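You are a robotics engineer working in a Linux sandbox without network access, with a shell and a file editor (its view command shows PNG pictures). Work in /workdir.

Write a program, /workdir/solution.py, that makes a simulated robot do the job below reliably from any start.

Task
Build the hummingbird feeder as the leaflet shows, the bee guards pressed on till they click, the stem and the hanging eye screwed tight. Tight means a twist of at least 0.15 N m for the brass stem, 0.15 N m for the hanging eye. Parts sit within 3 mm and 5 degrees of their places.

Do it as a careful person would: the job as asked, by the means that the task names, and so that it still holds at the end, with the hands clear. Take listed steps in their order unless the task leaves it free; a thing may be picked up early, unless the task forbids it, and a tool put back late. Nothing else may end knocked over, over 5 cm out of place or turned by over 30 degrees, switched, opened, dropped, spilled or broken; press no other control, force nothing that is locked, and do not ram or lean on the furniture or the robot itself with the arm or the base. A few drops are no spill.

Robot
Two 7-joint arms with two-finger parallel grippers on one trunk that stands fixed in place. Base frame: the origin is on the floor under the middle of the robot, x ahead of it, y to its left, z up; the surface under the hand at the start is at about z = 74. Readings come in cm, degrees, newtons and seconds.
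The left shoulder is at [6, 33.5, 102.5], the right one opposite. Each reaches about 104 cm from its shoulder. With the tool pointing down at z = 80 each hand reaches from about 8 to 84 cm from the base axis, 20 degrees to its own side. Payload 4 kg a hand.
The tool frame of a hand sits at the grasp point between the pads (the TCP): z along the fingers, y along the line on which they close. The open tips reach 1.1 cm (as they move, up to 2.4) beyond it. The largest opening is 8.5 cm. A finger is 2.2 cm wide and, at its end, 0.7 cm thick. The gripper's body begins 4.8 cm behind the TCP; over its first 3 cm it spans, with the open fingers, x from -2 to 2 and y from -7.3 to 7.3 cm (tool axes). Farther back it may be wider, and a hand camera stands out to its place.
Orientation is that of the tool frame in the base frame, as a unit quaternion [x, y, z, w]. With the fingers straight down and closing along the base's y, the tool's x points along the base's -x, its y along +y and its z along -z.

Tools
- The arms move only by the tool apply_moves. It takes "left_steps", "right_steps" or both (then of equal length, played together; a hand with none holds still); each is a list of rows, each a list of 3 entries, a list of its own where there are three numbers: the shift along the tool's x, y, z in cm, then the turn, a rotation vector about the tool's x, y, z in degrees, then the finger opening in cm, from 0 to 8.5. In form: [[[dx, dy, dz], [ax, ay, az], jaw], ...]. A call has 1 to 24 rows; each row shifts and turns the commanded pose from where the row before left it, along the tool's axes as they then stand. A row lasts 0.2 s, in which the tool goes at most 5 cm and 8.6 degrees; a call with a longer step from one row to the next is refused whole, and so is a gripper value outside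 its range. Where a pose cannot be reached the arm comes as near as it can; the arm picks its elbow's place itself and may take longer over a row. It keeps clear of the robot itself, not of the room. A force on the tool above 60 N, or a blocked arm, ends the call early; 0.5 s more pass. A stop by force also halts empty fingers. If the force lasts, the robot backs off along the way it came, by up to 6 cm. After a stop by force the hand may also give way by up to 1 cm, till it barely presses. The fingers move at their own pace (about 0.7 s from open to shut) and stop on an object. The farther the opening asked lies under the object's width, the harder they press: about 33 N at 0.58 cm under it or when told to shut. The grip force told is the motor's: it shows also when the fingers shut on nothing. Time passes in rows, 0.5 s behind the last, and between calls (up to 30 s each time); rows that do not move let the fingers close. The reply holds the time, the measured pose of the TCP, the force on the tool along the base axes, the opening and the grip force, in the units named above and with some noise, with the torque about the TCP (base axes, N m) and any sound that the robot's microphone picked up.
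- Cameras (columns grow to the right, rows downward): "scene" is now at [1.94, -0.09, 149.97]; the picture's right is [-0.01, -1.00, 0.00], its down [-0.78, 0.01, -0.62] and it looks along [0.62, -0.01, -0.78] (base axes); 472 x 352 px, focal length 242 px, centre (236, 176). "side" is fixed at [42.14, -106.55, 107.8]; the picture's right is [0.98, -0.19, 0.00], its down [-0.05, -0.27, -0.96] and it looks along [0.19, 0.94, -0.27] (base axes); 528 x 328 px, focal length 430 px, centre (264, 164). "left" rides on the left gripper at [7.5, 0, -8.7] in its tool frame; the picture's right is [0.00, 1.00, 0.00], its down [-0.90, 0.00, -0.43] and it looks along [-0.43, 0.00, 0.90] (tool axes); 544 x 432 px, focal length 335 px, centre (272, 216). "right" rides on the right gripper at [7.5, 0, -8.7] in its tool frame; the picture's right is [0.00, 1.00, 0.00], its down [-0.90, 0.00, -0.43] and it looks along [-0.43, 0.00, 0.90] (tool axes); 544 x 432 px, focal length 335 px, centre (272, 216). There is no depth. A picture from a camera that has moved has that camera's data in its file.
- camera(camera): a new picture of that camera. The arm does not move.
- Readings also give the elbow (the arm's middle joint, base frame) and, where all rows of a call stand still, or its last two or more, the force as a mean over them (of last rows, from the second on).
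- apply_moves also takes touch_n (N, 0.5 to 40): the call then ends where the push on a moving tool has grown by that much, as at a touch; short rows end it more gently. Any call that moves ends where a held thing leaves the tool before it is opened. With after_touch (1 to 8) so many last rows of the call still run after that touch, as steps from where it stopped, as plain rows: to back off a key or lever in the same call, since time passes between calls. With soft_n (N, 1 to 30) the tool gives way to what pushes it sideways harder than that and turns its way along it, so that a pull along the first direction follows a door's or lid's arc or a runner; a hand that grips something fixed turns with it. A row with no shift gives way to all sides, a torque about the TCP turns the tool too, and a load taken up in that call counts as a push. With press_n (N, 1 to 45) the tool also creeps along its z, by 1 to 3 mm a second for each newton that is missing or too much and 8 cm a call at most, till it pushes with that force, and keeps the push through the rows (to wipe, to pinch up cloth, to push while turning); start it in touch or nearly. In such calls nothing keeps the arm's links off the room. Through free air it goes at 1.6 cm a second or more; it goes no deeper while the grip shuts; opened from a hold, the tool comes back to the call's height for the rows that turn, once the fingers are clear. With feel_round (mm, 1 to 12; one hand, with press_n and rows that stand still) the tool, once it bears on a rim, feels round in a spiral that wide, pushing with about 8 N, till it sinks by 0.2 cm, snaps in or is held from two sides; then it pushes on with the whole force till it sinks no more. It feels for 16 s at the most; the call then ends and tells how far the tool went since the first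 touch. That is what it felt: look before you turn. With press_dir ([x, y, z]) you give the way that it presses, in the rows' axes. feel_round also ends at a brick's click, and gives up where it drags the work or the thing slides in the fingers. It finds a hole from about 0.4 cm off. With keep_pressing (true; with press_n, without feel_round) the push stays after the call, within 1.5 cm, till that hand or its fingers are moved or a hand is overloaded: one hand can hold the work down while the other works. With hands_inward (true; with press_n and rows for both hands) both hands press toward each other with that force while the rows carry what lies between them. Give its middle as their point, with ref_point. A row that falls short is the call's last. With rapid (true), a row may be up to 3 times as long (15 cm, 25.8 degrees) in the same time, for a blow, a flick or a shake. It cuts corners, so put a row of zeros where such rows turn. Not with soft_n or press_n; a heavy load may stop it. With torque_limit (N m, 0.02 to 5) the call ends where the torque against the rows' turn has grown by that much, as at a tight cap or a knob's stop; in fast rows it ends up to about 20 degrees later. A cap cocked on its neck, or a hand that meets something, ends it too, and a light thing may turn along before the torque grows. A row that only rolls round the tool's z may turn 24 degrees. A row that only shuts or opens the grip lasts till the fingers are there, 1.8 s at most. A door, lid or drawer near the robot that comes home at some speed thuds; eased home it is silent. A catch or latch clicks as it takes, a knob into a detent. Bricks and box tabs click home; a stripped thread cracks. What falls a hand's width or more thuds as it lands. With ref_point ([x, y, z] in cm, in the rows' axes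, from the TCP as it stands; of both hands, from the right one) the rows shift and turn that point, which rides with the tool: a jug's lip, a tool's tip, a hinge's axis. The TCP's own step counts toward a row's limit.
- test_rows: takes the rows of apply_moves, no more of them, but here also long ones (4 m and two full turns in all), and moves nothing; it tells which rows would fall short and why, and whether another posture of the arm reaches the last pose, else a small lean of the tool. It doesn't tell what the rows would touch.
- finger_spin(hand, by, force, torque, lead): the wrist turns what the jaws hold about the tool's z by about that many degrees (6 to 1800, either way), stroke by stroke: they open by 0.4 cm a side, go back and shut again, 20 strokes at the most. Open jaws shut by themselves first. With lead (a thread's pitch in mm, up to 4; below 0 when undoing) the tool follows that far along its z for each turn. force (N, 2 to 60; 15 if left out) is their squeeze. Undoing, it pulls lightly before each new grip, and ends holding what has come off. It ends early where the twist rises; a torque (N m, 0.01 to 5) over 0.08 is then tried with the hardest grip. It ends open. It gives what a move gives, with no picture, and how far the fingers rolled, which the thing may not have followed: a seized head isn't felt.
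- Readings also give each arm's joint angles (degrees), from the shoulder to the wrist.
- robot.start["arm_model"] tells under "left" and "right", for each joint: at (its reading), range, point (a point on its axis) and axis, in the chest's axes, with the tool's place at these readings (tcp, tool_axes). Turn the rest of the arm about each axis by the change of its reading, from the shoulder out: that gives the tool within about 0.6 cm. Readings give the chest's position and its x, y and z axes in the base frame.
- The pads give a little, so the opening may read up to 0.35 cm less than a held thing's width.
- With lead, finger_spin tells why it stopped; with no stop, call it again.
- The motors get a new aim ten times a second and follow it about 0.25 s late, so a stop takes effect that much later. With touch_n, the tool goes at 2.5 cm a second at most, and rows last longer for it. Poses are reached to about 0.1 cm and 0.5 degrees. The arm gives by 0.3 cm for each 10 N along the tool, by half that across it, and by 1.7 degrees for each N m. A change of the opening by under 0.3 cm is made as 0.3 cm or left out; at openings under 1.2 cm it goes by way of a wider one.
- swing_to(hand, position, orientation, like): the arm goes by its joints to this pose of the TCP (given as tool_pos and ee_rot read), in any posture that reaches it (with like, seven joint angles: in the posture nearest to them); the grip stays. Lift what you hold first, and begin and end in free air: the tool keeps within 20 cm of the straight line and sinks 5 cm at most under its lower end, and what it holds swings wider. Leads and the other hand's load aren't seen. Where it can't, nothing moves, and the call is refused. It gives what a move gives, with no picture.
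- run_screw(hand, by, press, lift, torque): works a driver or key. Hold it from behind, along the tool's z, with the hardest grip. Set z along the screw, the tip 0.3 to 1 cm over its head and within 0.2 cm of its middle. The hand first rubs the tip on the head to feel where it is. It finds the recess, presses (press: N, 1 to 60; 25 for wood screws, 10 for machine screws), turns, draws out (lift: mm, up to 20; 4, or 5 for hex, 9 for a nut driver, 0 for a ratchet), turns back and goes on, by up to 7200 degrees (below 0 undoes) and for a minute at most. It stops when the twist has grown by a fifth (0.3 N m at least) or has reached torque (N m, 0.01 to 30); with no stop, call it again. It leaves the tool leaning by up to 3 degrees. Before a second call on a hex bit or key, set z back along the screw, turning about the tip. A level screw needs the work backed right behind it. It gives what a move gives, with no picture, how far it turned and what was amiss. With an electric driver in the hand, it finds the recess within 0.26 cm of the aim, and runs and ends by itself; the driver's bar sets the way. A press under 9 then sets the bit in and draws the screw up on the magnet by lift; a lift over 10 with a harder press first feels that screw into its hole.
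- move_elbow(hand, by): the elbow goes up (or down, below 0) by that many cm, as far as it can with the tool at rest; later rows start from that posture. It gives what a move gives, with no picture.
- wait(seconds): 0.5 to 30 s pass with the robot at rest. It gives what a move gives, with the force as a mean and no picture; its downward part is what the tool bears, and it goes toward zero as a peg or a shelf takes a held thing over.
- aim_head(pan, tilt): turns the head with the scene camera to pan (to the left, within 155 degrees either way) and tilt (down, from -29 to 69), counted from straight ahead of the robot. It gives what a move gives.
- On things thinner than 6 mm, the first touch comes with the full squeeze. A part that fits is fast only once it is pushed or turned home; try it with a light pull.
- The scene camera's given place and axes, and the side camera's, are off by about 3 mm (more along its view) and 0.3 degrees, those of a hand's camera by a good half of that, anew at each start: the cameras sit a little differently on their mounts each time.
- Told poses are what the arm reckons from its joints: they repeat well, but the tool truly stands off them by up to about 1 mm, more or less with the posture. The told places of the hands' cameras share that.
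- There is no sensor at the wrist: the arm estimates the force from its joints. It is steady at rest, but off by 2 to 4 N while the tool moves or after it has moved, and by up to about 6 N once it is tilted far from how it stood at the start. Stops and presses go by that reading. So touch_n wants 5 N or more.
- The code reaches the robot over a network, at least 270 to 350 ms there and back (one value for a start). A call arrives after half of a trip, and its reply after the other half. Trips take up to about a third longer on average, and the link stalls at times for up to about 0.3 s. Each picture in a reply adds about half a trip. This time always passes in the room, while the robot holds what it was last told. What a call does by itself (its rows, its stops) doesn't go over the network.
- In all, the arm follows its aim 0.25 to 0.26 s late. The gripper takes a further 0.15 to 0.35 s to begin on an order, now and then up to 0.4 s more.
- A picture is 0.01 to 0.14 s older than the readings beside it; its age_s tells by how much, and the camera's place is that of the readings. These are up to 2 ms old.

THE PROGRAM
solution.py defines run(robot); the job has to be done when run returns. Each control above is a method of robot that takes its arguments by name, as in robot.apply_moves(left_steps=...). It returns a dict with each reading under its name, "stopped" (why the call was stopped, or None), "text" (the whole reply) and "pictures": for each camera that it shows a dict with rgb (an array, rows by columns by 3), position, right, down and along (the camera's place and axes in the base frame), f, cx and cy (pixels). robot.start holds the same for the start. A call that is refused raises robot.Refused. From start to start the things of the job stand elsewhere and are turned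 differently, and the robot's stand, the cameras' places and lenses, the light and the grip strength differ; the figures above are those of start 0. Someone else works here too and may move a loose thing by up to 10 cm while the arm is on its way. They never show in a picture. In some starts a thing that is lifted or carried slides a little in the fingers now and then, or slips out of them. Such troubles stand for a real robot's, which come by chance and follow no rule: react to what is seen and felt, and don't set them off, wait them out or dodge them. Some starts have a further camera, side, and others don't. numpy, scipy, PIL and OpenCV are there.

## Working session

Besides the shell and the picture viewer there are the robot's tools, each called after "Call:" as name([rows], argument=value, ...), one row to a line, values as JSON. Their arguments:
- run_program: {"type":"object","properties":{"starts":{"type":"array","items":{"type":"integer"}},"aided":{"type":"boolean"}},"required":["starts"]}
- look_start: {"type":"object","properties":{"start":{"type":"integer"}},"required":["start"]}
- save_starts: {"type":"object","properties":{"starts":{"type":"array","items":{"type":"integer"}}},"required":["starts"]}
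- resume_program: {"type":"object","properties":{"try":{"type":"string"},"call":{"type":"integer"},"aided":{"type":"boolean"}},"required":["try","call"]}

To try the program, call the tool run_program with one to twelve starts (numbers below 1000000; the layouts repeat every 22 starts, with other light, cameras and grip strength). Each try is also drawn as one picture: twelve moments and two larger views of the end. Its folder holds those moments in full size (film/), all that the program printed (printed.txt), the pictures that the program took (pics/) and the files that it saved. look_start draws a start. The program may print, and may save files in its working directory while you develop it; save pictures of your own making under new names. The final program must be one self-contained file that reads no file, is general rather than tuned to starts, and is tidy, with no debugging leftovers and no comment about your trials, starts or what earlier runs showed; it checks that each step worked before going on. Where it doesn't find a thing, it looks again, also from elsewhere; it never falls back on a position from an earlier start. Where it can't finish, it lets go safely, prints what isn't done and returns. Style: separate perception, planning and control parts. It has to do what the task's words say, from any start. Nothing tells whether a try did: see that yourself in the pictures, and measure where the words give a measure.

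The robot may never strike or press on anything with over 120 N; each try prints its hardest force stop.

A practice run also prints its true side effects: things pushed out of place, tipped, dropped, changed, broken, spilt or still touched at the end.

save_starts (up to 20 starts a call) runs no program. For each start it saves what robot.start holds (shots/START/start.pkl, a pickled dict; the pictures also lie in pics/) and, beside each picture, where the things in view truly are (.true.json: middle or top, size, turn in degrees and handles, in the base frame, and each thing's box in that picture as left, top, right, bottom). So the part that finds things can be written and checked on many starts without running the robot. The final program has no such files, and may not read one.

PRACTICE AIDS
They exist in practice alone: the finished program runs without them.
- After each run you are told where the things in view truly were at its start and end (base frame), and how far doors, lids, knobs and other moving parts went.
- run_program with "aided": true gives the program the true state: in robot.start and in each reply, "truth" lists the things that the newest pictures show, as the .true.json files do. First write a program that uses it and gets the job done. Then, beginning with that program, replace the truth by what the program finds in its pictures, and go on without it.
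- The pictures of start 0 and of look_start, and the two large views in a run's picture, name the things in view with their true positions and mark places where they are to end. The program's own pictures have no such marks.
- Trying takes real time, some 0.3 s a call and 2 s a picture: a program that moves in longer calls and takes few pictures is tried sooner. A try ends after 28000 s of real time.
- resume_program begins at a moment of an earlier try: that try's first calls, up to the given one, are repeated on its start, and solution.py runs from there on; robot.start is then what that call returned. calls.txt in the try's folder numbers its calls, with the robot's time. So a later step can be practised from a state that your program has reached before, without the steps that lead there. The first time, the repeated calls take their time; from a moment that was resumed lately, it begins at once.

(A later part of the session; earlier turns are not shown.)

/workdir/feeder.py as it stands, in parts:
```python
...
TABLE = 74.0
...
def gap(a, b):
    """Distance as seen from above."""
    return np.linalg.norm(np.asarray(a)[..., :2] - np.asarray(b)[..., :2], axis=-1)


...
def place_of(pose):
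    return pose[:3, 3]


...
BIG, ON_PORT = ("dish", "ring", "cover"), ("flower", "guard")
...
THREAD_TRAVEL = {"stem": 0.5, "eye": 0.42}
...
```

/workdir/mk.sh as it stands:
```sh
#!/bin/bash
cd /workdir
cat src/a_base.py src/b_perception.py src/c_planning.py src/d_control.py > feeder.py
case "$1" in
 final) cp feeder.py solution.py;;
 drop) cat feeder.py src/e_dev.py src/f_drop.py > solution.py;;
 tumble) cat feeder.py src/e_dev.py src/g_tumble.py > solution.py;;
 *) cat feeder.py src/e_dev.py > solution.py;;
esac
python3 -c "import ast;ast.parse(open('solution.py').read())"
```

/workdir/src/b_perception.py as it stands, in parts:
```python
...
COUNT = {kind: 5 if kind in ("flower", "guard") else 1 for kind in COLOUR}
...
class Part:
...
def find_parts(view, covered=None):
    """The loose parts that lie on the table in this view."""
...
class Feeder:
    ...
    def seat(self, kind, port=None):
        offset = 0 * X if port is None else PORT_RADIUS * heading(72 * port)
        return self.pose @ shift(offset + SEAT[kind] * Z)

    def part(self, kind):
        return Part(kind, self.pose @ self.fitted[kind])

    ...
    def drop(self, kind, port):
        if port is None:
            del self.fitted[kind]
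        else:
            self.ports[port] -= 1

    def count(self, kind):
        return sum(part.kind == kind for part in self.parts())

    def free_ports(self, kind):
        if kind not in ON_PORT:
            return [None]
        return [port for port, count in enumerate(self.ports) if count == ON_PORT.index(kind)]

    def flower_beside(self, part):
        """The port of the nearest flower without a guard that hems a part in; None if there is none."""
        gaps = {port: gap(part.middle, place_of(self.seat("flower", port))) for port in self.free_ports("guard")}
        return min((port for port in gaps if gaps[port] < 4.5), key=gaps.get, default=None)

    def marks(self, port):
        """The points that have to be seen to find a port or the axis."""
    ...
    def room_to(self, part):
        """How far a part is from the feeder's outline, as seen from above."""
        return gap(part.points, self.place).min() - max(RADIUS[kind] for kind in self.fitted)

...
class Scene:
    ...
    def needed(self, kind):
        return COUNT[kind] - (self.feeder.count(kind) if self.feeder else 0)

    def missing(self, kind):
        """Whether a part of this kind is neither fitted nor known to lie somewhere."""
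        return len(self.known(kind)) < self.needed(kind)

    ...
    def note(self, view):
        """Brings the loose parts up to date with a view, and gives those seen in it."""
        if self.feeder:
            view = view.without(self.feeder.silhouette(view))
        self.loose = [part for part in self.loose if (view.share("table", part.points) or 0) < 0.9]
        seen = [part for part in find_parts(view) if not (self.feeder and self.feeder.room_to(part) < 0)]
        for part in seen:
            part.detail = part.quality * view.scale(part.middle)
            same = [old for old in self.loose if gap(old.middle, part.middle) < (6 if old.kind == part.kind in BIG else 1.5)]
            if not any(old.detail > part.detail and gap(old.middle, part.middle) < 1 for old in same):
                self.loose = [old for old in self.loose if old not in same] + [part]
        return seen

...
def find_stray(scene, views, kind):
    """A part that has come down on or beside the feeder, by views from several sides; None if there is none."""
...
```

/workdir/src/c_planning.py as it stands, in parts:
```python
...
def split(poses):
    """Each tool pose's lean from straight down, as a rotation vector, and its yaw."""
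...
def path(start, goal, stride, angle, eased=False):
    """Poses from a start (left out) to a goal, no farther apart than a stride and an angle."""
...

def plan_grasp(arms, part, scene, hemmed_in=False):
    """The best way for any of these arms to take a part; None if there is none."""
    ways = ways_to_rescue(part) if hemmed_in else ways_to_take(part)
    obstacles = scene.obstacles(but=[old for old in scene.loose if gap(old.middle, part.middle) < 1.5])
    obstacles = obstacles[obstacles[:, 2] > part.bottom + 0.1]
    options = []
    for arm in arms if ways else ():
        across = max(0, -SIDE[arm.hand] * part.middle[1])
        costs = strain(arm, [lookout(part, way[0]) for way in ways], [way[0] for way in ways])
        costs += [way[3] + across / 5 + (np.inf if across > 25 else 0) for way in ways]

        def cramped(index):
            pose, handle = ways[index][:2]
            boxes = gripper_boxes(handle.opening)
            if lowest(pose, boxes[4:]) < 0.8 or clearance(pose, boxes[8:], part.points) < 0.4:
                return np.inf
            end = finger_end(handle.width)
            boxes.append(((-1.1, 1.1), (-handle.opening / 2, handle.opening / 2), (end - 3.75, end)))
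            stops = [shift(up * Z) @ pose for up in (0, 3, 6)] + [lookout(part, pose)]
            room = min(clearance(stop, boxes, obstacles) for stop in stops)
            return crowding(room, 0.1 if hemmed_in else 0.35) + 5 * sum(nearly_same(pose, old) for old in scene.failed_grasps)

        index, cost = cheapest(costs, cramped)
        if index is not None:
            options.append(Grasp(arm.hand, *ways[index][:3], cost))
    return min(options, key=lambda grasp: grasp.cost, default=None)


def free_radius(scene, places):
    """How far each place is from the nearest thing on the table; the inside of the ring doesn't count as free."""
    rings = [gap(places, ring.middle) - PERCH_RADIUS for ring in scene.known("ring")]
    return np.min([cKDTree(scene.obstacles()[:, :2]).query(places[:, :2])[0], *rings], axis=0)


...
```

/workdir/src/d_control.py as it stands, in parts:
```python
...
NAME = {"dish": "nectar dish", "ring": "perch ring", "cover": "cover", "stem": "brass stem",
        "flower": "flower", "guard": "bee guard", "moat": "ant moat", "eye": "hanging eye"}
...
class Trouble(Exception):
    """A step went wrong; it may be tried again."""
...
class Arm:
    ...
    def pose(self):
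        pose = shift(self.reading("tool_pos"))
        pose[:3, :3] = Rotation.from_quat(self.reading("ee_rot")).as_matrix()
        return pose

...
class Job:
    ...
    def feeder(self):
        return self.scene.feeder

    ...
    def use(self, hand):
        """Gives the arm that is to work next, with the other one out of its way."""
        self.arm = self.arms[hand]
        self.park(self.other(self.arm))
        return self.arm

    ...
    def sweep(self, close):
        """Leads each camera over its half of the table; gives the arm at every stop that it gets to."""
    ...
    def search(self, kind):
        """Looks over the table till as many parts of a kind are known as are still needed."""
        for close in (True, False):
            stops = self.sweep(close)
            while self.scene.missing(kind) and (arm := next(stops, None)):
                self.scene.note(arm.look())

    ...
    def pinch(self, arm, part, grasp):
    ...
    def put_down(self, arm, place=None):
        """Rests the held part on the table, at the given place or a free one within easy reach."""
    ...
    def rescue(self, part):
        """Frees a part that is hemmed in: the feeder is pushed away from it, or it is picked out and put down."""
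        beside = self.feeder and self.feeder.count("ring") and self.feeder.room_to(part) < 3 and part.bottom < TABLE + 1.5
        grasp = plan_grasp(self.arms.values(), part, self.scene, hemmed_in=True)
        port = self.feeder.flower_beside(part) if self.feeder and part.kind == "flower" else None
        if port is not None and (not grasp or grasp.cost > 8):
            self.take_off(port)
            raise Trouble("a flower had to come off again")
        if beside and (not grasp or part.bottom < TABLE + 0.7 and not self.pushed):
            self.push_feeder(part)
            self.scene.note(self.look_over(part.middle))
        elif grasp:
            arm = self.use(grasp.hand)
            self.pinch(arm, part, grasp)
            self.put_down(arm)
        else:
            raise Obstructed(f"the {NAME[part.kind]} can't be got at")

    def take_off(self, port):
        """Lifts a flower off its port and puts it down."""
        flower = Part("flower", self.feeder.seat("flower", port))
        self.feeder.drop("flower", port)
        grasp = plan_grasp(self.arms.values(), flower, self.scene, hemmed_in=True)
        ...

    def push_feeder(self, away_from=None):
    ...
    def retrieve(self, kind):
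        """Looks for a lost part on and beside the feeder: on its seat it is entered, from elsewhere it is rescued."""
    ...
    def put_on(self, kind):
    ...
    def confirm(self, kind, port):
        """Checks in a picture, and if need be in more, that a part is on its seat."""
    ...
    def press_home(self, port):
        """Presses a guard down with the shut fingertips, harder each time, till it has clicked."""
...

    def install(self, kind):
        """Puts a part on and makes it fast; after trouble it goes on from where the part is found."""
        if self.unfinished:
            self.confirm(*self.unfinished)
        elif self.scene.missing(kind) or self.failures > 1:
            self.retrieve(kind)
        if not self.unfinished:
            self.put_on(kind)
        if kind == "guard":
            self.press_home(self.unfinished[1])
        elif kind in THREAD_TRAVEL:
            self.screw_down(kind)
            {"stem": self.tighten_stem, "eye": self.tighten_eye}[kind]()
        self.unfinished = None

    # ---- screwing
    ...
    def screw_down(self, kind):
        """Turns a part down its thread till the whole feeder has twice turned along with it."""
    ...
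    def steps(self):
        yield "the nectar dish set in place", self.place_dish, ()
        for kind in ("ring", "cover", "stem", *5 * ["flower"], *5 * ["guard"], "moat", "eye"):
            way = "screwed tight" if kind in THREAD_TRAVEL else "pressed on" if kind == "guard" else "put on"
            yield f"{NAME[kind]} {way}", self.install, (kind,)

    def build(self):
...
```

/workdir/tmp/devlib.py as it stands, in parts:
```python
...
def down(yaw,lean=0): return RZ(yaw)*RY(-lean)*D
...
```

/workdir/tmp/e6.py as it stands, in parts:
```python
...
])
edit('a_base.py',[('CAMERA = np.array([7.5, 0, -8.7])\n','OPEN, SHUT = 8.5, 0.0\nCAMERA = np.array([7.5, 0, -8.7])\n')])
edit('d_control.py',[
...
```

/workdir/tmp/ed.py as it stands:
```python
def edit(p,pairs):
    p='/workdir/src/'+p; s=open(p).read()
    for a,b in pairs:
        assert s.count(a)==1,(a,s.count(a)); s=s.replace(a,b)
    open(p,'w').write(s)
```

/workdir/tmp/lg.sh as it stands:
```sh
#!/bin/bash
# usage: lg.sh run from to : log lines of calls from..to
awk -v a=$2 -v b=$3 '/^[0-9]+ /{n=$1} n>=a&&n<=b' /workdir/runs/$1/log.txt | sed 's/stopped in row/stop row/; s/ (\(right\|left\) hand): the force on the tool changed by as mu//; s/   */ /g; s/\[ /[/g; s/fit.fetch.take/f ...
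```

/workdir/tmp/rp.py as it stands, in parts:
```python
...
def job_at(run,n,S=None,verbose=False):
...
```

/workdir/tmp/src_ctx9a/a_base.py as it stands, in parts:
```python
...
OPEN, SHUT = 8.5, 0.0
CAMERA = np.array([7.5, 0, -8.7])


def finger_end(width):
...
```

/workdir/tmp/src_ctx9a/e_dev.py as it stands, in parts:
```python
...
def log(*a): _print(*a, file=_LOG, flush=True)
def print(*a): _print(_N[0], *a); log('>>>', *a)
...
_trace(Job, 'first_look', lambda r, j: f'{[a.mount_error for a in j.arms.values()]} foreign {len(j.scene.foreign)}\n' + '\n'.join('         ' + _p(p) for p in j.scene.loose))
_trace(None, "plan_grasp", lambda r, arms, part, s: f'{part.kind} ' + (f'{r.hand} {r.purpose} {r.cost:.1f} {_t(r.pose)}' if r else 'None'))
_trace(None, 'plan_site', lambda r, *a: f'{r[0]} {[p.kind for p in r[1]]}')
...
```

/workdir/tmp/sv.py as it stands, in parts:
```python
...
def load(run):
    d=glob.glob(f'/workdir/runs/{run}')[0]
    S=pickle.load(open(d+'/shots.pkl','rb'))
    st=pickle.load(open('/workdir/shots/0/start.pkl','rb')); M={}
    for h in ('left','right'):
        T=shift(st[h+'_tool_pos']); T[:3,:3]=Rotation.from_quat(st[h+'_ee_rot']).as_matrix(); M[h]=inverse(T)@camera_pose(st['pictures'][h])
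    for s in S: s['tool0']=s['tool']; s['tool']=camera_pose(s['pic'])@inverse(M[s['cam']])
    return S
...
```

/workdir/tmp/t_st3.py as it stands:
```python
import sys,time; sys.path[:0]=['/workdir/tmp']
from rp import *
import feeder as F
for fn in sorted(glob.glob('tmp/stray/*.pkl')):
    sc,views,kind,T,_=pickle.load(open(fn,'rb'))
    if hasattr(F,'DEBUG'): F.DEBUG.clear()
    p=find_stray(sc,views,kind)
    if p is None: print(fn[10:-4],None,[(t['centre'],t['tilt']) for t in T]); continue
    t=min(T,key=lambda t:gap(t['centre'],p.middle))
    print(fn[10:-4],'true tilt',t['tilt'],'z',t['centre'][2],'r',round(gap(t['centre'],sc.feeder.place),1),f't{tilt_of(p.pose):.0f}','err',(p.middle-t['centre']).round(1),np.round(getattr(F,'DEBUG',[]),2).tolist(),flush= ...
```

```bash
cd /workdir && python3 - <<'EOF'
import sys; sys.path[:0]=['tmp']
from ed import edit
edit('b_perception.py',[
('''    def flower_beside(self, part):
        """The port of the nearest flower without a guard that hems a part in; None if there is none."""
        gaps = {port: gap(part.middle, place_of(self.seat("flower", port))) for port in self.free_ports("guard")}
        return min((port for port in gaps if gaps[port] < 4.5), key=gaps.get, default=None)

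''',''),
])
edit('c_planning.py',[
('''def plan_grasp(arms, part, scene, hemmed_in=False):''','''def plan_grasp(arms, part, scene, hemmed_in=False, obstacles=None):'''),
('''    obstacles = scene.obstacles(but=[old for old in scene.loose if gap(old.middle, part.middle) < 1.5])
''','''    if obstacles is None:
        obstacles = scene.obstacles(but=[old for old in scene.loose if gap(old.middle, part.middle) < 1.5])
'''),
('''def free_radius(scene, places):''','''def plan_clearing(arms, scene, stray):
    """A fitted flower that hems in a stray one, its port, and a grasp to lift it off; None if there is none."""
    flowers = [(Part("flower", scene.feeder.seat("flower", port)), port) for port in scene.feeder.free_ports("guard")]
    points = scene.obstacles()
    for flower, port in sorted(flowers, key=lambda pair: gap(pair[0].middle, stray.middle)):
        obstacles = np.vstack([points[gap(points, flower.middle) > 1.8], stray.points])
        if gap(flower.middle, stray.middle) < 4.5 and (grasp := plan_grasp(arms, flower, scene, False, obstacles)):
            return flower, port, grasp
    return None


def free_radius(scene, places):'''),
])
edit('d_control.py',[
('''        port = self.feeder.flower_beside(part) if self.feeder and part.kind == "flower" else None
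        if port is not None and (not grasp or grasp.cost > 8):
            self.take_off(port)
            raise Trouble("a flower had to come off again")
''','''        if part.kind == "flower" and part.bottom > TABLE + 3 and (not grasp or grasp.cost > 8):
            self.make_room(part)
'''),
('''    def take_off(self, port):
        """Lifts a flower off its port and puts it down."""
        flower = Part("flower", self.feeder.seat("flower", port))
        self.feeder.drop("flower", port)
        grasp = plan_grasp(self.arms.values(), flower, self.scene, hemmed_in=True)
        ...
''','''    def make_room(self, stray):
        """Where a fitted flower hems in a stray one, lifts it off again and starts anew."""
        if plan := plan_clearing(self.arms.values(), self.scene, stray):
            flower, port, grasp = plan
            arm = self.use(grasp.hand)
            self.pinch(arm, flower, replace(grasp, purpose="rescue"))
            self.feeder.drop("flower", port)
            self.put_down(arm)
            raise Trouble("a flower had to come off again")
'''),
('''    def install(self, kind):
        """Puts a part on and makes it fast; after trouble it goes on from where the part is found."""
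        if self.unfinished:
            self.confirm(*self.unfinished)
        elif self.scene.missing(kind) or self.failures > 1:
            self.retrieve(kind)
        if not self.unfinished:
            self.put_on(kind)
        if kind == "guard":
            self.press_home(self.unfinished[1])
        elif kind in THREAD_TRAVEL:
            self.screw_down(kind)
            {"stem": self.tighten_stem, "eye": self.tighten_eye}[kind]()
        self.unfinished = None
''','''    def install(self, kind, number):
        """Puts parts of a kind on and makes them fast, up to a number; after trouble it goes on from where they are."""
        while self.unfinished or self.feeder.count(kind) < number:
            if self.unfinished:
                self.confirm(*self.unfinished)
            elif self.scene.missing(kind) or self.failures > 1:
                self.retrieve(kind)
            if not self.unfinished:
                self.put_on(kind)
            if kind == "guard":
                self.press_home(self.unfinished[1])
            elif kind in THREAD_TRAVEL:
                self.screw_down(kind)
                {"stem": self.tighten_stem, "eye": self.tighten_eye}[kind]()
            self.unfinished = None
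'''),
('''        for kind in ("ring", "cover", "stem", *5 * ["flower"], *5 * ["guard"], "moat", "eye"):
            way = "screwed tight" if kind in THREAD_TRAVEL else "pressed on" if kind == "guard" else "put on"
            yield f"{NAME[kind]} {way}", self.install, (kind,)
''','''        for kind in ("ring", "cover", "stem", "flower", "guard", "moat", "eye"):
            way = "screwed tight" if kind in THREAD_TRAVEL else "pressed on" if kind == "guard" else "put on"
            for number in range(1, COUNT[kind] + 1):
                name = f"{NAME[kind]} {number}" if kind in ON_PORT else f"the {NAME[kind]}"
                yield f"{name} {way}", self.install, (kind, number)
'''),
])
EOF
sed -i 's/_trace(None, "plan_grasp", lambda r, arms, part, s:/_trace(None, "plan_grasp", lambda r, arms, part, *s:/' src/e_dev.py
./mk.sh; cat tmp/mockall.sh; python3 tmp/t_st3.py 2>&1 | cut -c1-110 | grep -v "tilt [345][0-9]"; python3 - <<'EOF'
import sys,time; sys.path[:0]=['/workdir/tmp']
from rp import *
for run,n,fn in (('034_start60',421,'102'),('034_start68',367,'92')):
    S=load(run); job=job_at(run,n,S); sc,views,kind,T,_=pickle.load(open(f'tmp/stray/{run}_{fn}.pkl','rb'))
    st=find_stray(sc,views,kind); t=time.time(); p=plan_clearing(job.arms.values(),sc,st); print(p and (p[1],p[2].hand,p[2].purpose,p[2].cost,place_of(p[2].pose),split(p[2].pose[None])),time.time()-t)
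EOF
```

```text
cd /workdir; (timeout 570 python3 tmp/mock.py 0 1 2 3 4 5 6 7 8 9 10 > tmp/o1.txt 2>&1 &  timeout 570 python3 tmp/mock.py 11 12 13 14 15 16 17 18 19 20 21 > tmp/o2.txt 2>&1; wait); cat tmp/o1.txt tmp/o2.txt | sed 's/swing left; //g;s/swing right; //g;s/The feeder is built./OK/' | cut -c1-300
029_start44_45 true tilt 83 z 75.5 r 9.3 t86 err [ 0.1  0.  -0. ] []
029_start44_88 true tilt 154 z 79.0 r 6.4 t153 err [ 0.1 -0.   0. ] []
029_start46_66 true tilt 0 z 74.6 r 12.0 t180 err [0.  0.1 0. ] []
029_start46_94 true tilt 180 z 78.4 r 6.7 t180 err [-0.1  0.1 -0. ] []
029_start47_114 None [([58.6, -14.5, 74.6], 0)]
029_start47_137 true tilt 90 z 75.4 r 8.9 t89 err [-0.   0.1  0.2] []
034_start58_107 true tilt 0 z 74.6 r 10.7 t0 err [0.  0.1 0. ] []
034_start60_130 true tilt 29 z 78.9 r 3.5 t33 err [0.  0.1 0. ] []
034_start60_137 true tilt 0 z 78.4 r 3.4 t180 err [ 0.  -0.1 -0. ] []
034_start60_150 true tilt 0 z 78.4 r 2.8 t0 err [-0.1  0.  -0.1] []
034_start60_157 true tilt 0 z 78.4 r 2.7 t0 err [-0.   0.  -0.1] []
034_start66_81 true tilt 0 z 74.6 r 9.5 t180 err [0.  0.2 0. ] []
034_start68_104 true tilt 0 z 78.4 r 2.9 t180 err [-0.1  0.  -0. ] []
034_start68_110 true tilt 0 z 78.4 r 2.9 t180 err [-0.1  0.1 -0. ] []
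034_start68_117 true tilt 0 z 78.4 r 2.9 t180 err [ 0.2  0.  -0. ] []
034_start68_124 true tilt 0 z 78.4 r 2.9 t180 err [-0.2  0.1 -0. ] []
034_start68_78 true tilt 0 z 74.6 r 12.1 t180 err [0.2 0.2 0. ] []
034_start68_84 None [([43.7, -10.1, 74.6], 0)]
034_start68_92 true tilt 0 z 78.4 r 3.1 t180 err [-0.2 -0.  -0. ] []
034_start68_98 true tilt 0 z 78.4 r 3.5 t0 err [-0.2 -0.1 -0.1] []
(2, 'right', 'fit', np.float64(2.0344228601626164), array([54.68, -8.53, 79.24]), (array([[-0., -0.,  0.]]), array([-30.]))) 1.4310667514801025
(1, 'right', 'fit', np.float64(2.5853909295844284), array([55.2 , -4.7 , 79.24]), (array([[-0., -0.,  0.]]), array([-75.]))) 0.236220121383667
```

```bash
cd /workdir && time bash tmp/mockall.sh
```

```text
0 354 2756 23s [57. -1.] stem:raise40; hold -101/-90; flower:fit15; eye:bring0; eye:raise45; hold -96/-96; OK
1 352 2702 24s [53. -1.] stem:raise40; hold -101/-90; guard:fit15; guard:fit8; eye:bring0; eye:raise45; hold -96/-96; OK
2 353 2738 26s [62.1 -1.2] stem:bring0; stem:raise40; hold -101/-90; guard:fit15; guard:fit15; guard:fit8; guard:fit15; eye:bring0; eye:raise45; hold -96/-96; OK
3 343 2717 25s [46. -3.] cover:fit15; stem:raise40; hold -101/-90; flower:fit8; guard:fit8; moat:fit15; eye:raise45; hold -95/-84; OK; swing left
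4 363 2826 21s [49.  1.] stem:raise40; hold -101/-90; flower:fit8; guard:fit15; guard:fit15; eye:bring0; eye:raise45; hold -95/-84; OK; swing left
5 359 2705 28s [50.  5.] cover:fit8; stem:raise40; hold -101/-90; guard:fit15; eye:raise45; hold -95/-84; OK
6 344 2691 27s [45.9  5.1] stem:bring0; stem:raise40; hold -101/-90; guard:fit15; moat:fit15; eye:raise45; hold -95/-84; OK; swing right
7 376 2897 24s [46.  5.] stem:bring19; stem:raise40; hold -101/-90; flower:fit8; flower:fit8; flower:fit15; guard:fit8; moat:fit15; eye:bring0; eye:raise45; hold -95/-84; OK; swing left
8 351 2735 28s [49.5 -0.9] stem:bring40; stem:raise40; hold -101/-90; flower:fit15; flower:bring32; eye:raise45; hold -95/-84; OK; swing left
9 345 2727 26s [44.  4.] stem:raise40; dish:fit8; cover:fit8; hold -101/-90; guard:fit8; moat:fit15; eye:raise45; hold -95/-84; OK
10 370 2829 28s [48.  0.] stem:raise40; hold 112/90; flower:fit8; flower:bring24; guard:fit15; guard:bring32; eye:raise45; hold 51/72; OK; swing right
11 366 2853 24s [50. -2.] stem:bring0; stem:raise40; hold -101/-90; flower:fit8; moat:fit15; eye:bring15; eye:raise45; hold -96/-96; OK
12 364 2851 25s [49.  2.] dish:fit8; stem:raise40; hold -101/-90; flower:fit8; guard:bring24; moat:fit15; eye:raise45; hold -95/-84; OK; swing left
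13 356 2821 20s [49. -2.] stem:raise40; hold -101/-90; flower:fit15; guard:bring24; guard:fit8; eye:raise45; hold -96/-96; OK
14 376 2919 22s [41.  3.] stem:bring0; stem:raise40; hold -100/-78; guard:fit15; guard:fit8; guard:bring24; eye:bring0; eye:raise45; hold -95/-84; OK
15 354 2763 26s [50.  0.] stem:bring15; stem:raise40; hold -101/-90; flower:fit8; flower:fit8; eye:raise45; hold -96/-96; OK
16 364 2762 28s [48. -2.] stem:raise40; hold -101/-90; guard:bring24; eye:raise45; hold -96/-96; OK; swing left
17 365 2858 30s [45. -1.] added guard; stem:bring0; stem:raise40; hold -101/-90; flower:fit8; flower:bring32; guard:fit15; moat:fit8; eye:raise45; hold -95/-84; OK; swing left
18 362 2754 29s [54.  6.] stem:bring15; stem:raise40; hold -101/-90; flower:fit15; eye:raise45; hold -96/-96; OK
19 376 2881 30s [43.  6.] stem:bring0; stem:raise40; hold -101/-90; flower:fit8; moat:bring24; eye:raise45; hold -95/-84; OK
20 342 2700 21s [46. -6.] stem:bring0; stem:raise40; hold -101/-90; flower:fit8; moat:fit8; eye:raise45; hold -95/-84; OK; swing right
21 366 2823 28s [50.  0.] stem:bring0; stem:raise40; hold -101/-90; flower:fit15; flower:fit8; moat:bring32; eye:raise45; hold -95/-84; OK
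real	4m43.960s
user	9m17.276s
sys	0m4.062s
```

```bash
cd /workdir && bash tmp/lg.sh 034_start60 406 410 120;  bash tmp/lg.sh 034_start68 352 356 120; python3 tmp/mkresume.py 034_start60 410 034_start68 356 034_start57 86 034_start62 377 2>&1 | cut -c1-600; grep -n "steps()" solution.py
```

```text
406 install.put_on._line_up.line_up.travel.move._play.grip._play 1010s r 2 [49.69 -2.93 95.39] y12 l0.3 w 0.0 F [2 1 -1]
 DROPPED flower from [49.67 -2.96 92.84] feeder [51.44 -4.67 74. ]
>>> Trouble: TEST drop of the flower.
407 recover.free_hand.grip._play 1012s r 2 [49.69 -2.93 95.39] y12 l0.3 w 1.48 F [2 1 -1] M 0.02 q [11 42 -46 75 30 75 1
408 recover.free_hand.rise.move._play 1013s r 5 [49.65 -2.93 103.39] y12 l0.6 w 1.48 F [0 0 -2] M -0.04 q [11 38 -48 66 
409 recover.look_over.travel.move._play 1016s r 7 [49.13 -2.95 96. ] y0 l0.3 w 8.53 F [1 1 -2] M 0.12 q [12 40 -44 76 27
410 recover.look_over.look shot 100
352 install.put_on._line_up.line_up.travel.move._play.grip._play 907s r 2 [57.42 0.28 94.53] y16 l0.2 w 0.0 F [0 -1 1] M
 DROPPED flower from [57.29 0.3 92. ] feeder [52.3 -0.49 74. ]
>>> Trouble: TEST drop of the flower.
353 recover.free_hand.grip._play 909s r 2 [57.42 0.28 94.54] y16 l0.2 w 1.47 F [0 -1 1] M 0.0 q [16 53 -45 54 34 85 145]
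354 recover.free_hand.rise.move._play 911s r 5 [57.4 0.3 102.59] y16 l0.1 w 1.47 F [0 -1 0] M -0.13 q [19 50 -45 41 33 9
355 recover.look_over.travel.move._play 914s r 7 [56.82 0.29 95.99] y0 l0.1 w 8.47 F [0 0 3] M 0.07 q [17 51 -42 53 31 8
356 recover.look_over.look shot 90
034_start60 410 [('moat', array([36.78, 49.31, 75.4 ])), ('guard', array([ 88.27, -17.69,  74.78])), ('guard', array([ 75.17, -37.03,  74.78])), ('eye', array([48.93, 38.93, 74.78])), ('guard', array([ 54.46, -32.18,  74.78])), ('guard', array([ 64.79, -35.52,  74.78])), ('guard', array([ 67.6 , -20.54,  74.78]))] ['dish', 'ring', 'cover', 'stem'] [0, 1, 1, 1, 1]
034_start68 356 [('eye', array([61.03, 41.1 , 74.78])), ('moat', array([46.49, 19.52, 75.4 ])), ('flower', array([105.46,  53.51,  74.6 ])), ('flower', array([113.55,  56.48,  75.66])), ('guard', array([80.16, -9.86, 74.78])), ('guard', array([ 82.57, -39.98,  74.78])), ('guard', array([ 82.43, -30.45,  74.78])), ('guard', array([ 37.84, -25.91,  74.78])), ('guard', array([ 42.2 , -38.97,  74.78]))] ['dish', 'ring', 'cover', 'stem'] [1, 1, 0, 1, 1]
034_start57 86 [('stem', array([79.44, 19.65, 75.  ])), ('flower', array([ 37.53, -37.65,  74.6 ])), ('guard', array([ 62.29, -41.46,  74.78])), ('flower', array([ 81.88, -35.52,  74.6 ])), ('guard', array([ 89.77, -35.41,  74.78])), ('flower', array([ 73.27, -51.02,  74.6 ])), ('guard', array([ 78.52, -46.51,  74.78])), ('guard', array([ 62.76, -58.48,  74.78])), ('guard', array([ 48.78, -19.49,  74.78])), ('moat', array([64.12, 34.59, 75.4 ])), ('eye', array([42.44, 27.62, 74.78])), ('flower', array([ 49.71, -27.52,  74.6 ])), ('flower', array([ 73.59, -44.56,  74.6 ])), ('cover', array([ 56
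034_start62 377 [('eye', array([88.31, 35.55, 74.78]))] ['dish', 'ring', 'cover', 'stem', 'moat'] [2, 2, 2, 2, 2]
2278:        left = list(self.steps())
2379:    left=list(self.steps())[len(sc.feeder.parts()):]
```

```bash
cd /workdir && python3 - <<'EOF'
import glob,re,numpy as np
D=[];PH=[]
for fn in sorted(glob.glob('runs/0[23]*/log.txt')):
    L=open(fn).read().split('\n')
    try: i=next(k for k,l in enumerate(L) if 'first_look (' in l)
    except StopIteration: continue
    for l in L[i+1:i+25]:
        m=re.match(r'\s+(\w+) \[(.*?)\] t(\d+) q(\S+)(.*)',l)
        if not m: break
        p=np.array(m[2].split(),float); d=min(np.hypot(p[0]-6,p[1]-s*33.5) for s in (1,-1))
        D.append((round(d),fn[5:16],m[1],p[:2].round().tolist(),m[4]))
D.sort(reverse=True)
for d in D[:40]: print(d)
EOF
```

```text
(114, '027_start16', 'flower', [116.0, 64.0], '0.54')
(113, '028_start21', 'flower', [116.0, 58.0], '0.66')
(110, '034_start68', 'flower', [114.0, 56.0], '0.59')
(108, '034_start65', 'flower', [113.0, 52.0], '0.59')
(107, '034_start59', 'flower', [111.0, 55.0], '0.60')
(107, '028_start39', 'flower', [111.0, 55.0], '0.73')
(103, '034_start58', 'flower', [105.0, 62.0], '0.81')
(103, '029_start41', 'flower', [105.0, 62.0], '0.75')
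(103, '028_start32', 'flower', [105.0, 61.0], '0.74')
(103, '026_start7/', 'flower', [105.0, 61.0], '0.64')
(101, '034_start68', 'flower', [105.0, 54.0], '0.83')
(101, '030_start56', 'flower', [105.0, 54.0], '0.66')
(100, '034_start66', 'flower', [105.0, 47.0], '0.69')
(100, '034_start66', 'flower', [105.0, 44.0], '0.65')
(100, '028_start35', 'flower', [105.0, 47.0], '0.67')
(96, '034_start64', 'flower', [101.0, 46.0], '0.59')
(92, '034_start60', 'eye', [87.0, 76.0], '0.62')
(90, '034_start61', 'flower', [95.0, -28.0], '1.16')
(89, '030_start52', 'stem', [95.0, 32.0], '0.88')
(89, '028_start39', 'flower', [95.0, -28.0], '0.94')
(89, '028_start30', 'stem', [95.0, 32.0], '0.88')
(89, '027_start17', 'flower', [95.0, -28.0], '0.93')
(87, '034_start65', 'moat', [93.0, 36.0], '0.93')
(87, '029_start43', 'moat', [93.0, 36.0], '0.93')
(87, '028_start21', 'moat', [93.0, 35.0], '0.91')
(86, '030_start54', 'guard', [92.0, -25.0], '0.86')
(86, '028_start32', 'guard', [92.0, -25.0], '0.86')
(86, '028_start30', 'flower', [90.0, -55.0], '0.96')
(85, '030_start52', 'flower', [89.0, -54.0], '0.99')
(84, '034_start63', 'moat', [88.0, 51.0], '0.93')
(84, '034_start60', 'guard', [88.0, -18.0], '0.96')
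(84, '034_start58', 'guard', [89.0, -23.0], '0.82')
(84, '034_start57', 'guard', [90.0, -35.0], '0.80')
(84, '029_start41', 'moat', [88.0, 51.0], '0.91')
(84, '028_start38', 'guard', [88.0, -18.0], '0.85')
(84, '028_start36', 'guard', [90.0, -24.0], '0.85')
(84, '028_start35', 'guard', [90.0, -35.0], '0.90')
(84, '027_start19', 'moat', [88.0, 51.0], '0.89')
(84, '027_start16', 'guard', [88.0, -18.0], '0.82')
(84, '027_start14', 'guard', [90.0, -24.0], '0.79')
```

```bash
cd /workdir && python3 - <<'EOF'
import sys; sys.path[:0]=['tmp']
from ed import edit
edit('a_base.py',[
('''CAMERA = np.array([7.5, 0, -8.7])
''','''CAMERA = np.array([7.5, 0, -8.7])
SHOULDERS, REACH = np.array([[6, 33.5], [6, -33.5]]), 94
'''),
])
edit('b_perception.py',[
('''        """Brings the loose parts up to date with a view, and gives those seen in it."""''','''        """Brings the loose parts within reach up to date with a view, and gives those seen in it."""'''),
('''        seen = [part for part in find_parts(view) if not (self.feeder and self.feeder.room_to(part) < 0)]
''','''        seen = [part for part in find_parts(view)
                if gap(part.middle, SHOULDERS).min() < REACH and not (self.feeder and self.feeder.room_to(part) < 0)]
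'''),
])
edit('d_control.py',[
('''        """Looks over the table till as many parts of a kind are known as are still needed."""
        for close in (True, False):
            stops = self.sweep(close)
            while self.scene.missing(kind) and (arm := next(stops, None)):
''','''        """Looks over the table till enough parts of a kind are known; after repeated failures, over all of it."""
        for close in (True, False):
            stops, thorough = self.sweep(close), close and self.failures % 4 == 3
            while (thorough or self.scene.missing(kind)) and (arm := next(stops, None)):
'''),
])
EOF
python3 tmp/mkresume.py 034_start60 410 034_start68 356 034_start57 86 034_start62 377 2>&1 | cut -c1-200
```

```text
034_start60 410 [('moat', array([36.78, 49.31, 75.4 ])), ('guard', array([ 88.27, -17.69,  74.78])), ('guard', array([ 75.17, -37.03,  74.78])), ('eye', array([48.93, 38.93, 74.78])), ('guard', array(
034_start68 356 [('eye', array([61.03, 41.1 , 74.78])), ('moat', array([46.49, 19.52, 75.4 ])), ('flower', array([105.46,  53.51,  74.6 ])), ('flower', array([113.55,  56.48,  75.66])), ('guard', arra
034_start57 86 [('stem', array([79.44, 19.65, 75.  ])), ('flower', array([ 37.53, -37.65,  74.6 ])), ('guard', array([ 62.29, -41.46,  74.78])), ('flower', array([ 81.88, -35.52,  74.6 ])), ('guard', 
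034_start62 377 [('eye', array([88.31, 35.55, 74.78]))] ['dish', 'ring', 'cover', 'stem', 'moat'] [2, 2, 2, 2, 2]
```

Call:
resume_program(try="034_start57", call=86, aided=true)

```text
start 57: the program ran to its end; ended at 1180 s after 379 calls; force stops 0; side effects: none; picture: runs/035_start57/film.png
truly, at the start (base frame, cm): nectar dish middle [61.3, -7.8, 77.2], turned -15.0 degrees; perch ring middle [60.2, 14.9, 74.8], turned -92.0 degrees; feeder cover middle [65.4, -27.6, 75.4], turned -88.0 degrees; flower middle [37.4, -37.4, 74.6], turned 143.0 degrees; flower middle [73.2, -50.8, 74.6], turned 137.0 degrees; flower middle [73.5, -44.3, 74.6], turned -109.0 degrees; flower middle [49.6, -27.4, 74.6], turned -119.0 degrees; flower middle [81.8, -35.2, 74.6], turned 138.0 degrees; ant moat middle [64.2, 34.7, 75.4], turned -124.0 degrees; bee guard middle [78.4, -46.2, 74.8], turned -4.0 degrees; bee guard middle [48.7, -19.3, 74.8], turned 136.0 degrees; bee guard middle [62.7, -58.2, 74.8], turned -92.0 degrees; bee guard middle [62.2, -41.2, 74.8], turned -121.0 degrees; bee guard middle [89.5, -35.1, 74.8], turned 72.0 degrees; brass stem middle [79.4, 19.7, 75.0], turned 108.0 degrees; hanging eye middle [42.5, 27.7, 74.8], turned 119.0 degrees
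truly, at the end (base frame, cm): nectar dish middle [45.8, -3.4, 77.2], turned -136.0 degrees; perch ring middle [45.7, -3.4, 76.3], turned -164.0 degrees; feeder cover middle [45.7, -3.4, 78.3], turned 168.0 degrees; flower middle [46.8, 1.7, 78.4], turned 50.0 degrees; flower middle [50.8, -2.8, 78.4], turned 112.0 degrees; flower middle [47.8, -8.0, 78.4], turned 168.0 degrees; flower middle [41.3, -0.9, 78.4], turned 129.0 degrees; flower middle [42.0, -6.8, 78.4], turned -133.0 degrees; ant moat middle [45.7, -3.3, 86.4], turned 38.0 degrees; bee guard middle [47.8, -8.0, 79.8], turned -102.0 degrees; bee guard middle [41.3, -0.8, 79.8], turned -3.0 degrees; bee guard middle [50.8, -2.8, 79.8], turned -150.0 degrees; bee guard middle [41.9, -6.8, 79.8], turned 140.0 degrees; bee guard middle [46.8, 1.6, 79.8], turned -144.0 degrees; brass stem middle [45.8, -3.4, 84.1], turned 69.0 degrees; hanging eye middle [45.8, -3.4, 90.4], turned -50.0 degrees
98 The brass stem took a twist of 0.14 N m.
104 The brass stem took a twist of 0.33 N m.
371 The hanging eye took a twist of 0.30 N m.
374 built
379 calls, 1179 s robot, 1378 s real
```

Call:
resume_program(try="034_start60", call=410, aided=true)

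```text
start 60: the program ran to its end; ended at 1705 s after 201 calls; force stops 0; side effects: none; picture: runs/036_start60/film.png
truly, at the start (base frame, cm): nectar dish middle [62.9, 11.0, 77.2], turned 177.0 degrees; perch ring middle [66.8, 50.9, 74.8], turned 9.0 degrees; feeder cover middle [68.6, -8.6, 75.4], turned -101.0 degrees; flower middle [46.7, 13.5, 74.6], turned -78.0 degrees; flower middle [42.6, -10.0, 74.6], turned 116.0 degrees; flower middle [59.1, -32.3, 74.6], turned -73.0 degrees; flower middle [66.0, -30.8, 74.6], turned 110.0 degrees; flower middle [75.6, -27.0, 74.6], turned 0.0 degrees; ant moat middle [36.7, 49.2, 75.4], turned 166.0 degrees; bee guard middle [75.3, -36.9, 74.8], turned 131.0 degrees; bee guard middle [64.8, -35.4, 74.8], turned 131.0 degrees; bee guard middle [67.6, -20.4, 74.8], turned -72.0 degrees; bee guard middle [88.4, -17.5, 74.8], turned 60.0 degrees; bee guard middle [54.5, -32.1, 74.8], turned -53.0 degrees; brass stem middle [47.2, 27.1, 75.0], turned -101.0 degrees; hanging eye middle [48.9, 38.7, 74.8], turned 26.0 degrees
truly, at the end (base frame, cm): nectar dish middle [53.0, -1.3, 77.2], turned -23.0 degrees; perch ring middle [53.1, -1.3, 76.3], turned 127.0 degrees; feeder cover middle [53.1, -1.3, 78.3], turned 112.0 degrees; flower middle [52.7, 3.8, 78.4], turned -71.0 degrees; flower middle [50.4, -5.6, 78.4], turned 122.0 degrees; flower middle [56.3, -5.2, 78.4], turned -58.0 degrees; flower middle [57.8, 0.7, 78.4], turned -173.0 degrees; flower middle [53.2, -4.6, 78.4], turned 147.0 degrees; ant moat middle [36.7, 49.2, 75.4], turned 166.0 degrees; bee guard middle [75.3, -36.9, 74.8], turned 131.0 degrees; bee guard middle [64.8, -35.4, 74.8], turned 131.0 degrees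; bee guard middle [67.6, -20.4, 74.8], turned -72.0 degrees; bee guard middle [88.4, -17.5, 74.8], turned 60.0 degrees; bee guard middle [54.5, -32.1, 74.8], turned -53.0 degrees; brass stem middle [53.0, -1.3, 84.1], turned 12.0 degrees; hanging eye middle [48.9, 38.7, 74.8], turned 26.0 degrees
16 Trouble: the fingers met something over the flower.
35 Trouble: the fingers met something over the flower.
54 Trouble: the fingers met something over the flower.
70 Trouble: the flower can't be got at.
92 Trouble: the flower can't be got at.
118 Trouble: the fingers met something over the flower.
139 Trouble: the fingers met something over the flower.
155 Trouble: the flower can't be got at.
176 Trouble: the flower can't be got at.
198 Trouble: the flower can't be got at.
198 not done
201 calls, 1705 s robot, 618 s real
```

Call:
resume_program(try="034_start68", call=356, aided=true)

```text
start 68: the program ran to its end; ended at 1469 s after 189 calls; force stops 0; side effects: none; picture: runs/037_start68/film.png
truly, at the start (base frame, cm): nectar dish middle [62.1, -1.2, 77.2], turned -87.0 degrees; perch ring middle [65.0, 25.0, 74.8], turned -90.0 degrees; feeder cover middle [61.1, -24.1, 75.4], turned -166.0 degrees; flower middle [47.6, 0.8, 74.6], turned 64.0 degrees; flower middle [60.5, -41.4, 74.6], turned 158.0 degrees; flower middle [44.4, -32.0, 74.6], turned -174.0 degrees; flower middle [45.4, -22.0, 74.6], turned -61.0 degrees; flower middle [41.8, -7.0, 74.6], turned -79.0 degrees; ant moat middle [46.3, 19.4, 75.4], turned 127.0 degrees; bee guard middle [37.8, -25.8, 74.8], turned 114.0 degrees; bee guard middle [82.6, -39.7, 74.8], turned 16.0 degrees; bee guard middle [82.6, -30.3, 74.8], turned -149.0 degrees; bee guard middle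 [42.3, -38.8, 74.8], turned 130.0 degrees; bee guard middle [80.1, -9.6, 74.8], turned -102.0 degrees; brass stem middle [55.1, 10.7, 75.0], turned -124.0 degrees; hanging eye middle [60.9, 41.0, 74.8], turned 64.0 degrees
truly, at the end (base frame, cm): nectar dish middle [57.8, -9.1, 77.2], turned -91.0 degrees; perch ring middle [57.8, -8.9, 76.3], turned -113.0 degrees; feeder cover middle [57.9, -9.1, 78.3], turned -151.0 degrees; flower middle [61.3, -5.4, 78.4], turned 50.0 degrees; flower middle [57.2, -14.2, 78.4], turned -175.0 degrees; flower middle [52.8, -10.0, 78.4], turned 116.0 degrees; flower middle [59.5, -11.8, 78.4], turned -87.0 degrees; flower middle [55.4, -4.7, 78.4], turned -137.0 degrees; ant moat middle [46.3, 19.4, 75.4], turned 127.0 degrees; bee guard middle [37.8, -25.8, 74.8], turned 114.0 degrees; bee guard middle [82.6, -39.7, 74.8], turned 16.0 degrees; bee guard middle [82.6, -30.3, 74.8], turned -149.0 degrees; bee guard middle [42.3, -38.8, 74.8], turned 130.0 degrees; bee guard middle [80.1, -9.6, 74.8], turned -102.0 degrees; brass stem middle [57.8, -9.1, 84.1], turned -68.0 degrees; hanging eye middle [60.9, 41.0, 74.8], turned 64.0 degrees
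7 Trouble: the flower can't be got at.
19 Trouble: the flower can't be got at.
43 Trouble: the fingers met something over the flower.
63 Trouble: the fingers met something over the flower.
82 Trouble: the fingers met something over the flower.
104 Trouble: the fingers missed the flower.
123 Trouble: the fingers met something over the flower.
144 Trouble: the fingers met something over the flower.
163 Trouble: the fingers met something over the flower.
184 Trouble: the fingers met something over the flower.
184 not done
189 calls, 1469 s robot, 476 s real
```

```bash
cd /workdir && bash tmp/lg.sh 036_start60 10 140 190 | grep "stray\|plan_grasp\|pinch\|>>>" | grep -v travel | head -30; echo; bash tmp/lg.sh 037_start68 36 125 190 | grep "stray\|plan_grasp\|pinch\|>>>" | grep -v travel
```

```text
 find_stray (0.7) flower [50.99 -8.15 79.01] t40 q0.89 true [51.1, -8.2, 79.0] yaw 138.0 tilt 39 err [-0.11 0.05] bottom 77.75
 plan_grasp (6.0) flower None
 plan_grasp (1.4) flower None
 plan_grasp (0.3) flower right fit 2.1 [54.75 -8.49 79.24] y-30 l0
15 _build.install.retrieve.rescue.make_room.pinch.settle.move 1061s r 1 [54.82 -8.49 82.12] y-30 l0.1 w 4.81 F [2 0 -1] M -0.01 q [10 49 -31 82 28 57 103] 
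16 _build.install.retrieve.rescue.make_room.pinch.feel 1063s r 6 [54.86 -8.44 79.92] y-30 l0.1 w 4.81 F [1 2 0] M 0.03 q [10 51 -30 83 29 54 102] stop row 6c
>>> Trouble: the fingers met something over the flower.
 find_stray (0.7) flower [51.15 -8.34 79.01] t40 q0.85 true [51.3, -8.4, 79.0] yaw 138.0 tilt 39 err [-0.15 0.06] bottom 77.75
 plan_grasp (5.7) flower None
 plan_grasp (1.4) flower None
 plan_grasp (0.4) flower right fit 4.3 [54.87 -8.68 79.25] y0 l8
33 _build.install.retrieve.rescue.make_room.pinch.settle.move 1112s r 1 [54.99 -8.69 82.36] y0 l8.1 w 4.84 F [3 1 1] M 0.07 q [6 56 -39 72 29 70 135] 
34 _build.install.retrieve.rescue.make_room.pinch.settle.move 1113s r 1 [54.91 -8.7 82.25] y-0 l8.1 w 4.84 F [3 1 0] M 0.03 q [6 56 -38 72 29 70 135] 
35 _build.install.retrieve.rescue.make_room.pinch.feel 1115s r 6 [55.05 -8.82 81.19] y-0 l7.8 w 4.84 F [3 -1 1] M -0.03 q [6 57 -38 72 29 68 135] stop row 5c
>>> Trouble: the fingers met something over the flower.
 find_stray (0.8) flower [53.99 -15.42 78.35] t180 q0.81 true [54.2, -15.5, 78.4] yaw 150.0 err [-0.21 0.08] bottom 77.75
 plan_grasp (7.4) flower None
 plan_grasp (1.3) flower None
 plan_grasp (0.3) flower right fit 2.5 [57.14 -15.86 79.24] y-15 l0
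53 _build.install.retrieve.rescue.make_room.pinch.settle.move 1170s r 1 [57.2 -15.89 82.16] y-15 l0.2 w 4.84 F [1 1 -3] M -0.07 q [0 50 -35 83 31 57 123] 
54 _build.install.retrieve.rescue.make_room.pinch.feel 1172s r 6 [57.15 -15.79 79.92] y-15 l0.1 w 4.84 F [1 1 0] M -0.01 q [0 52 -34 84 32 54 122] stop row 6c
>>> Trouble: the fingers met something over the flower.
 find_stray (0.8) flower [54.22 -15.61 78.35] t0 q0.82 true [54.3, -15.6, 78.4] yaw 150.0 err [-0.08 -0.01] bottom 77.75
 plan_grasp (18.4) flower None
 plan_grasp (1.3) flower None
 plan_grasp (1.3) flower None
>>> Trouble: the flower can't be got at.
 find_stray (0.7) flower [52.03 -7.04 78.35] t0 q0.83 true [52.1, -7.0, 78.4] yaw 149.0 err [-0.07 -0.04] bottom 77.75
 plan_grasp (20.0) flower None
 plan_grasp (1.4) flower None

 find_stray (0.8) flower [55.46 -2.24 78.35] t180 q0.70 true [55.6, -2.2, 78.4] yaw -42.0 err [-0.14 -0.04] bottom 77.75
 plan_grasp (7.4) flower None
 plan_grasp (0.2) flower right fit 2.6 [55.51 -5.76 79.24] y-75 l0
40 _build.install.retrieve.rescue.make_room.pinch.settle.move 1033s r 1 [55.65 -5.77 82.28] y-75 l0.2 w 5.72 F [1 4 5] M 0.09 q [15 50 -26 77 23 58 59] 
41 _build.install.retrieve.rescue.make_room.pinch.settle.move 1034s r 1 [55.65 -5.77 82.28] y-75 l0.0 w 5.76 F [1 3 5] M -0.01 q [15 50 -26 77 23 58 60] 
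42 _build.install.retrieve.rescue.make_room.pinch.settle.move 1035s r 1 [55.64 -5.77 82.28] y-75 l0.0 w 5.76 F [3 3 7] M 0.04 q [15 50 -26 77 23 58 60] 
43 _build.install.retrieve.rescue.make_room.pinch.feel 1037s r 6 [55.68 -5.76 82.37] y-75 l0.3 w 5.72 F [2 1 5] M -0.03 q [15 50 -26 77 23 58 60] stop row 3c
>>> Trouble: the fingers met something over the flower.
 find_stray (0.7) flower [59.38 -8.05 78.35] t0 q0.79 true [59.5, -8.1, 78.4] yaw -56.0 err [-0.12 0.05] bottom 77.75
 plan_grasp (18.2) flower right rescue 19.6 [60.14 -7.85 81.09] y15 l15
 plan_grasp (0.3) flower right fit 2.8 [58.08 -11.4 79.24] y-90 l0
61 _build.install.retrieve.rescue.make_room.pinch.settle.move 1104s r 1 [58.23 -11.44 82.16] y-90 l0.1 w 4.8 F [0 1 2] M 0.11 q [12 49 -19 78 17 56 55] 
62 _build.install.retrieve.rescue.make_room.pinch.settle.move 1106s r 1 [58.11 -11.4 82.16] y-90 l0.1 w 4.8 F [0 1 1] M 0.04 q [12 49 -19 78 17 56 55] 
63 _build.install.retrieve.rescue.make_room.pinch.feel 1108s r 6 [58.13 -11.37 79.95] y-90 l0.1 w 4.8 F [0 -1 2] M -0.04 q [12 50 -18 79 18 54 55] stop row 6c
>>> Trouble: the fingers met something over the flower.
 find_stray (0.7) flower [59.03 -8.12 78.35] t0 q0.81 true [59.2, -8.2, 78.4] yaw -59.0 err [-0.17 0.08] bottom 77.75
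 plan_grasp (13.9) flower right rescue 14.1 [59.65 -7.95 81.07] y15 l8
 plan_grasp (0.4) flower right fit 4.7 [57.58 -11.41 79.25] y-120 l8
81 _build.install.retrieve.rescue.make_room.pinch.settle.move 1171s r 1 [57.62 -11.44 82.33] y-120 l7.9 w 4.84 F [0 1 0] M -0.05 q [13 44 -12 87 5 44 35] 
82 _build.install.retrieve.rescue.make_room.pinch.feel 1173s r 6 [57.66 -11.33 81.22] y-120 l8.1 w 4.84 F [2 -2 1] M 0.05 q [13 45 -12 88 5 42 35] stop row 5c
>>> Trouble: the fingers met something over the flower.
 find_stray (0.7) flower [59.41 -12.38 78.35] t180 q0.81 true [59.5, -12.4, 78.4] yaw -82.0 err [-0.09 0.02] bottom 77.75
 plan_grasp (1.3) flower right rescue 6.1 [59.9 -12.51 80.53] y-15 l0
102 _build.install.retrieve.rescue.pinch.feel 1225s r 5 [60.05 -12.47 81.08] y-15 l0.2 w 4.88 F [0 -1 7] M 0.1 q [-1 59 -47 74 44 66 116] 
103 _build.install.retrieve.rescue.pinch.grip 1227s r 2 [60.18 -12.49 81.39] y-15 l0.5 w 0.0 F [1 -3 13] M -0.02 q [-2 58 -48 74 44 66 116] 
104 _build.install.retrieve.rescue.pinch.grip 1230s r 2 [60.17 -12.51 81.34] y-15 l0.3 w 4.8 F [1 -2 0] M 0.01 q [-2 58 -47 74 44 65 116] 
>>> Trouble: the fingers missed the flower.
 find_stray (0.7) flower [59.83 -11.79 78.35] t180 q0.76 true [59.9, -11.8, 78.4] yaw -85.0 err [-0.07 0.01] bottom 77.75
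 plan_grasp (1.8) flower right rescue 8.3 [60.31 -11.92 80.53] y165 l0
 plan_grasp (0.3) flower right fit 4.6 [56.87 -13.6 79.25] y30 l8
122 _build.install.retrieve.rescue.make_room.pinch.settle.move 1278s r 1 [56.97 -13.53 82.29] y30 l8.0 w 4.8 F [0 0 1] M -0.01 q [-10 54 -54 91 53 54 149] 
123 _build.install.retrieve.rescue.make_room.pinch.feel 1281s r 6 [56.89 -13.62 80.06] y30 l7.9 w 4.8 F [1 -2 0] M 0.09 q [-9 55 -52 92 55 52 148] stop row 6c
>>> Trouble: the fingers met something over the flower.
```

```bash
cd /workdir && python3 - <<'EOF'
import sys; sys.path[:0]=['tmp']
from ed import edit
edit('c_planning.py',[('''plan_grasp(arms, flower, scene, False, obstacles)''','''plan_grasp(arms, flower, scene, True, obstacles)''')])
edit('d_control.py',[('''replace(grasp, purpose="rescue"))''','''grasp)'''),('grasp.cost > 8)','grasp.cost > 5)')])
EOF
python3 tmp/mkresume.py 034_start60 410 034_start68 356 034_start57 86 034_start62 377 >/dev/null 2>&1; grep -n "gap(part.middle, SHOULDERS)" solution.py; python3 - <<'EOF'
import sys,time; sys.path[:0]=['/workdir/tmp']
from rp import *
for run,n,fn in (('034_start60',421,'102'),('034_start68',367,'92')):
    S=load(run); job=job_at(run,n,S); sc,views,kind,T,_=pickle.load(open(f'tmp/stray/{run}_{fn}.pkl','rb'))
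    print([(p.kind,p.middle) for p in job.scene.loose if p.kind=='flower'])
    st=find_stray(sc,views,kind); t=time.time(); p=plan_clearing(job.arms.values(),sc,st); print(p and (p[1],p[2].hand,p[2].purpose,p[2].cost,place_of(p[2].pose),split(p[2].pose[None])),time.time()-t)
EOF
```

```text
901:                if gap(part.middle, SHOULDERS).min() < REACH and not (self.feeder and self.feeder.room_to(part) < 0)]
[]
(1, 'right', 'rescue', np.float64(3.526581841869623), array([48.22, -9.18, 80.39]), (array([[ 0., -0.,  0.]]), array([15.]))) 2.224483013153076
[]
(1, 'right', 'rescue', np.float64(1.9107209643408458), array([55.2 , -4.7 , 80.39]), (array([[-0.,  0.,  0.]]), array([-75.]))) 2.1355438232421875
```

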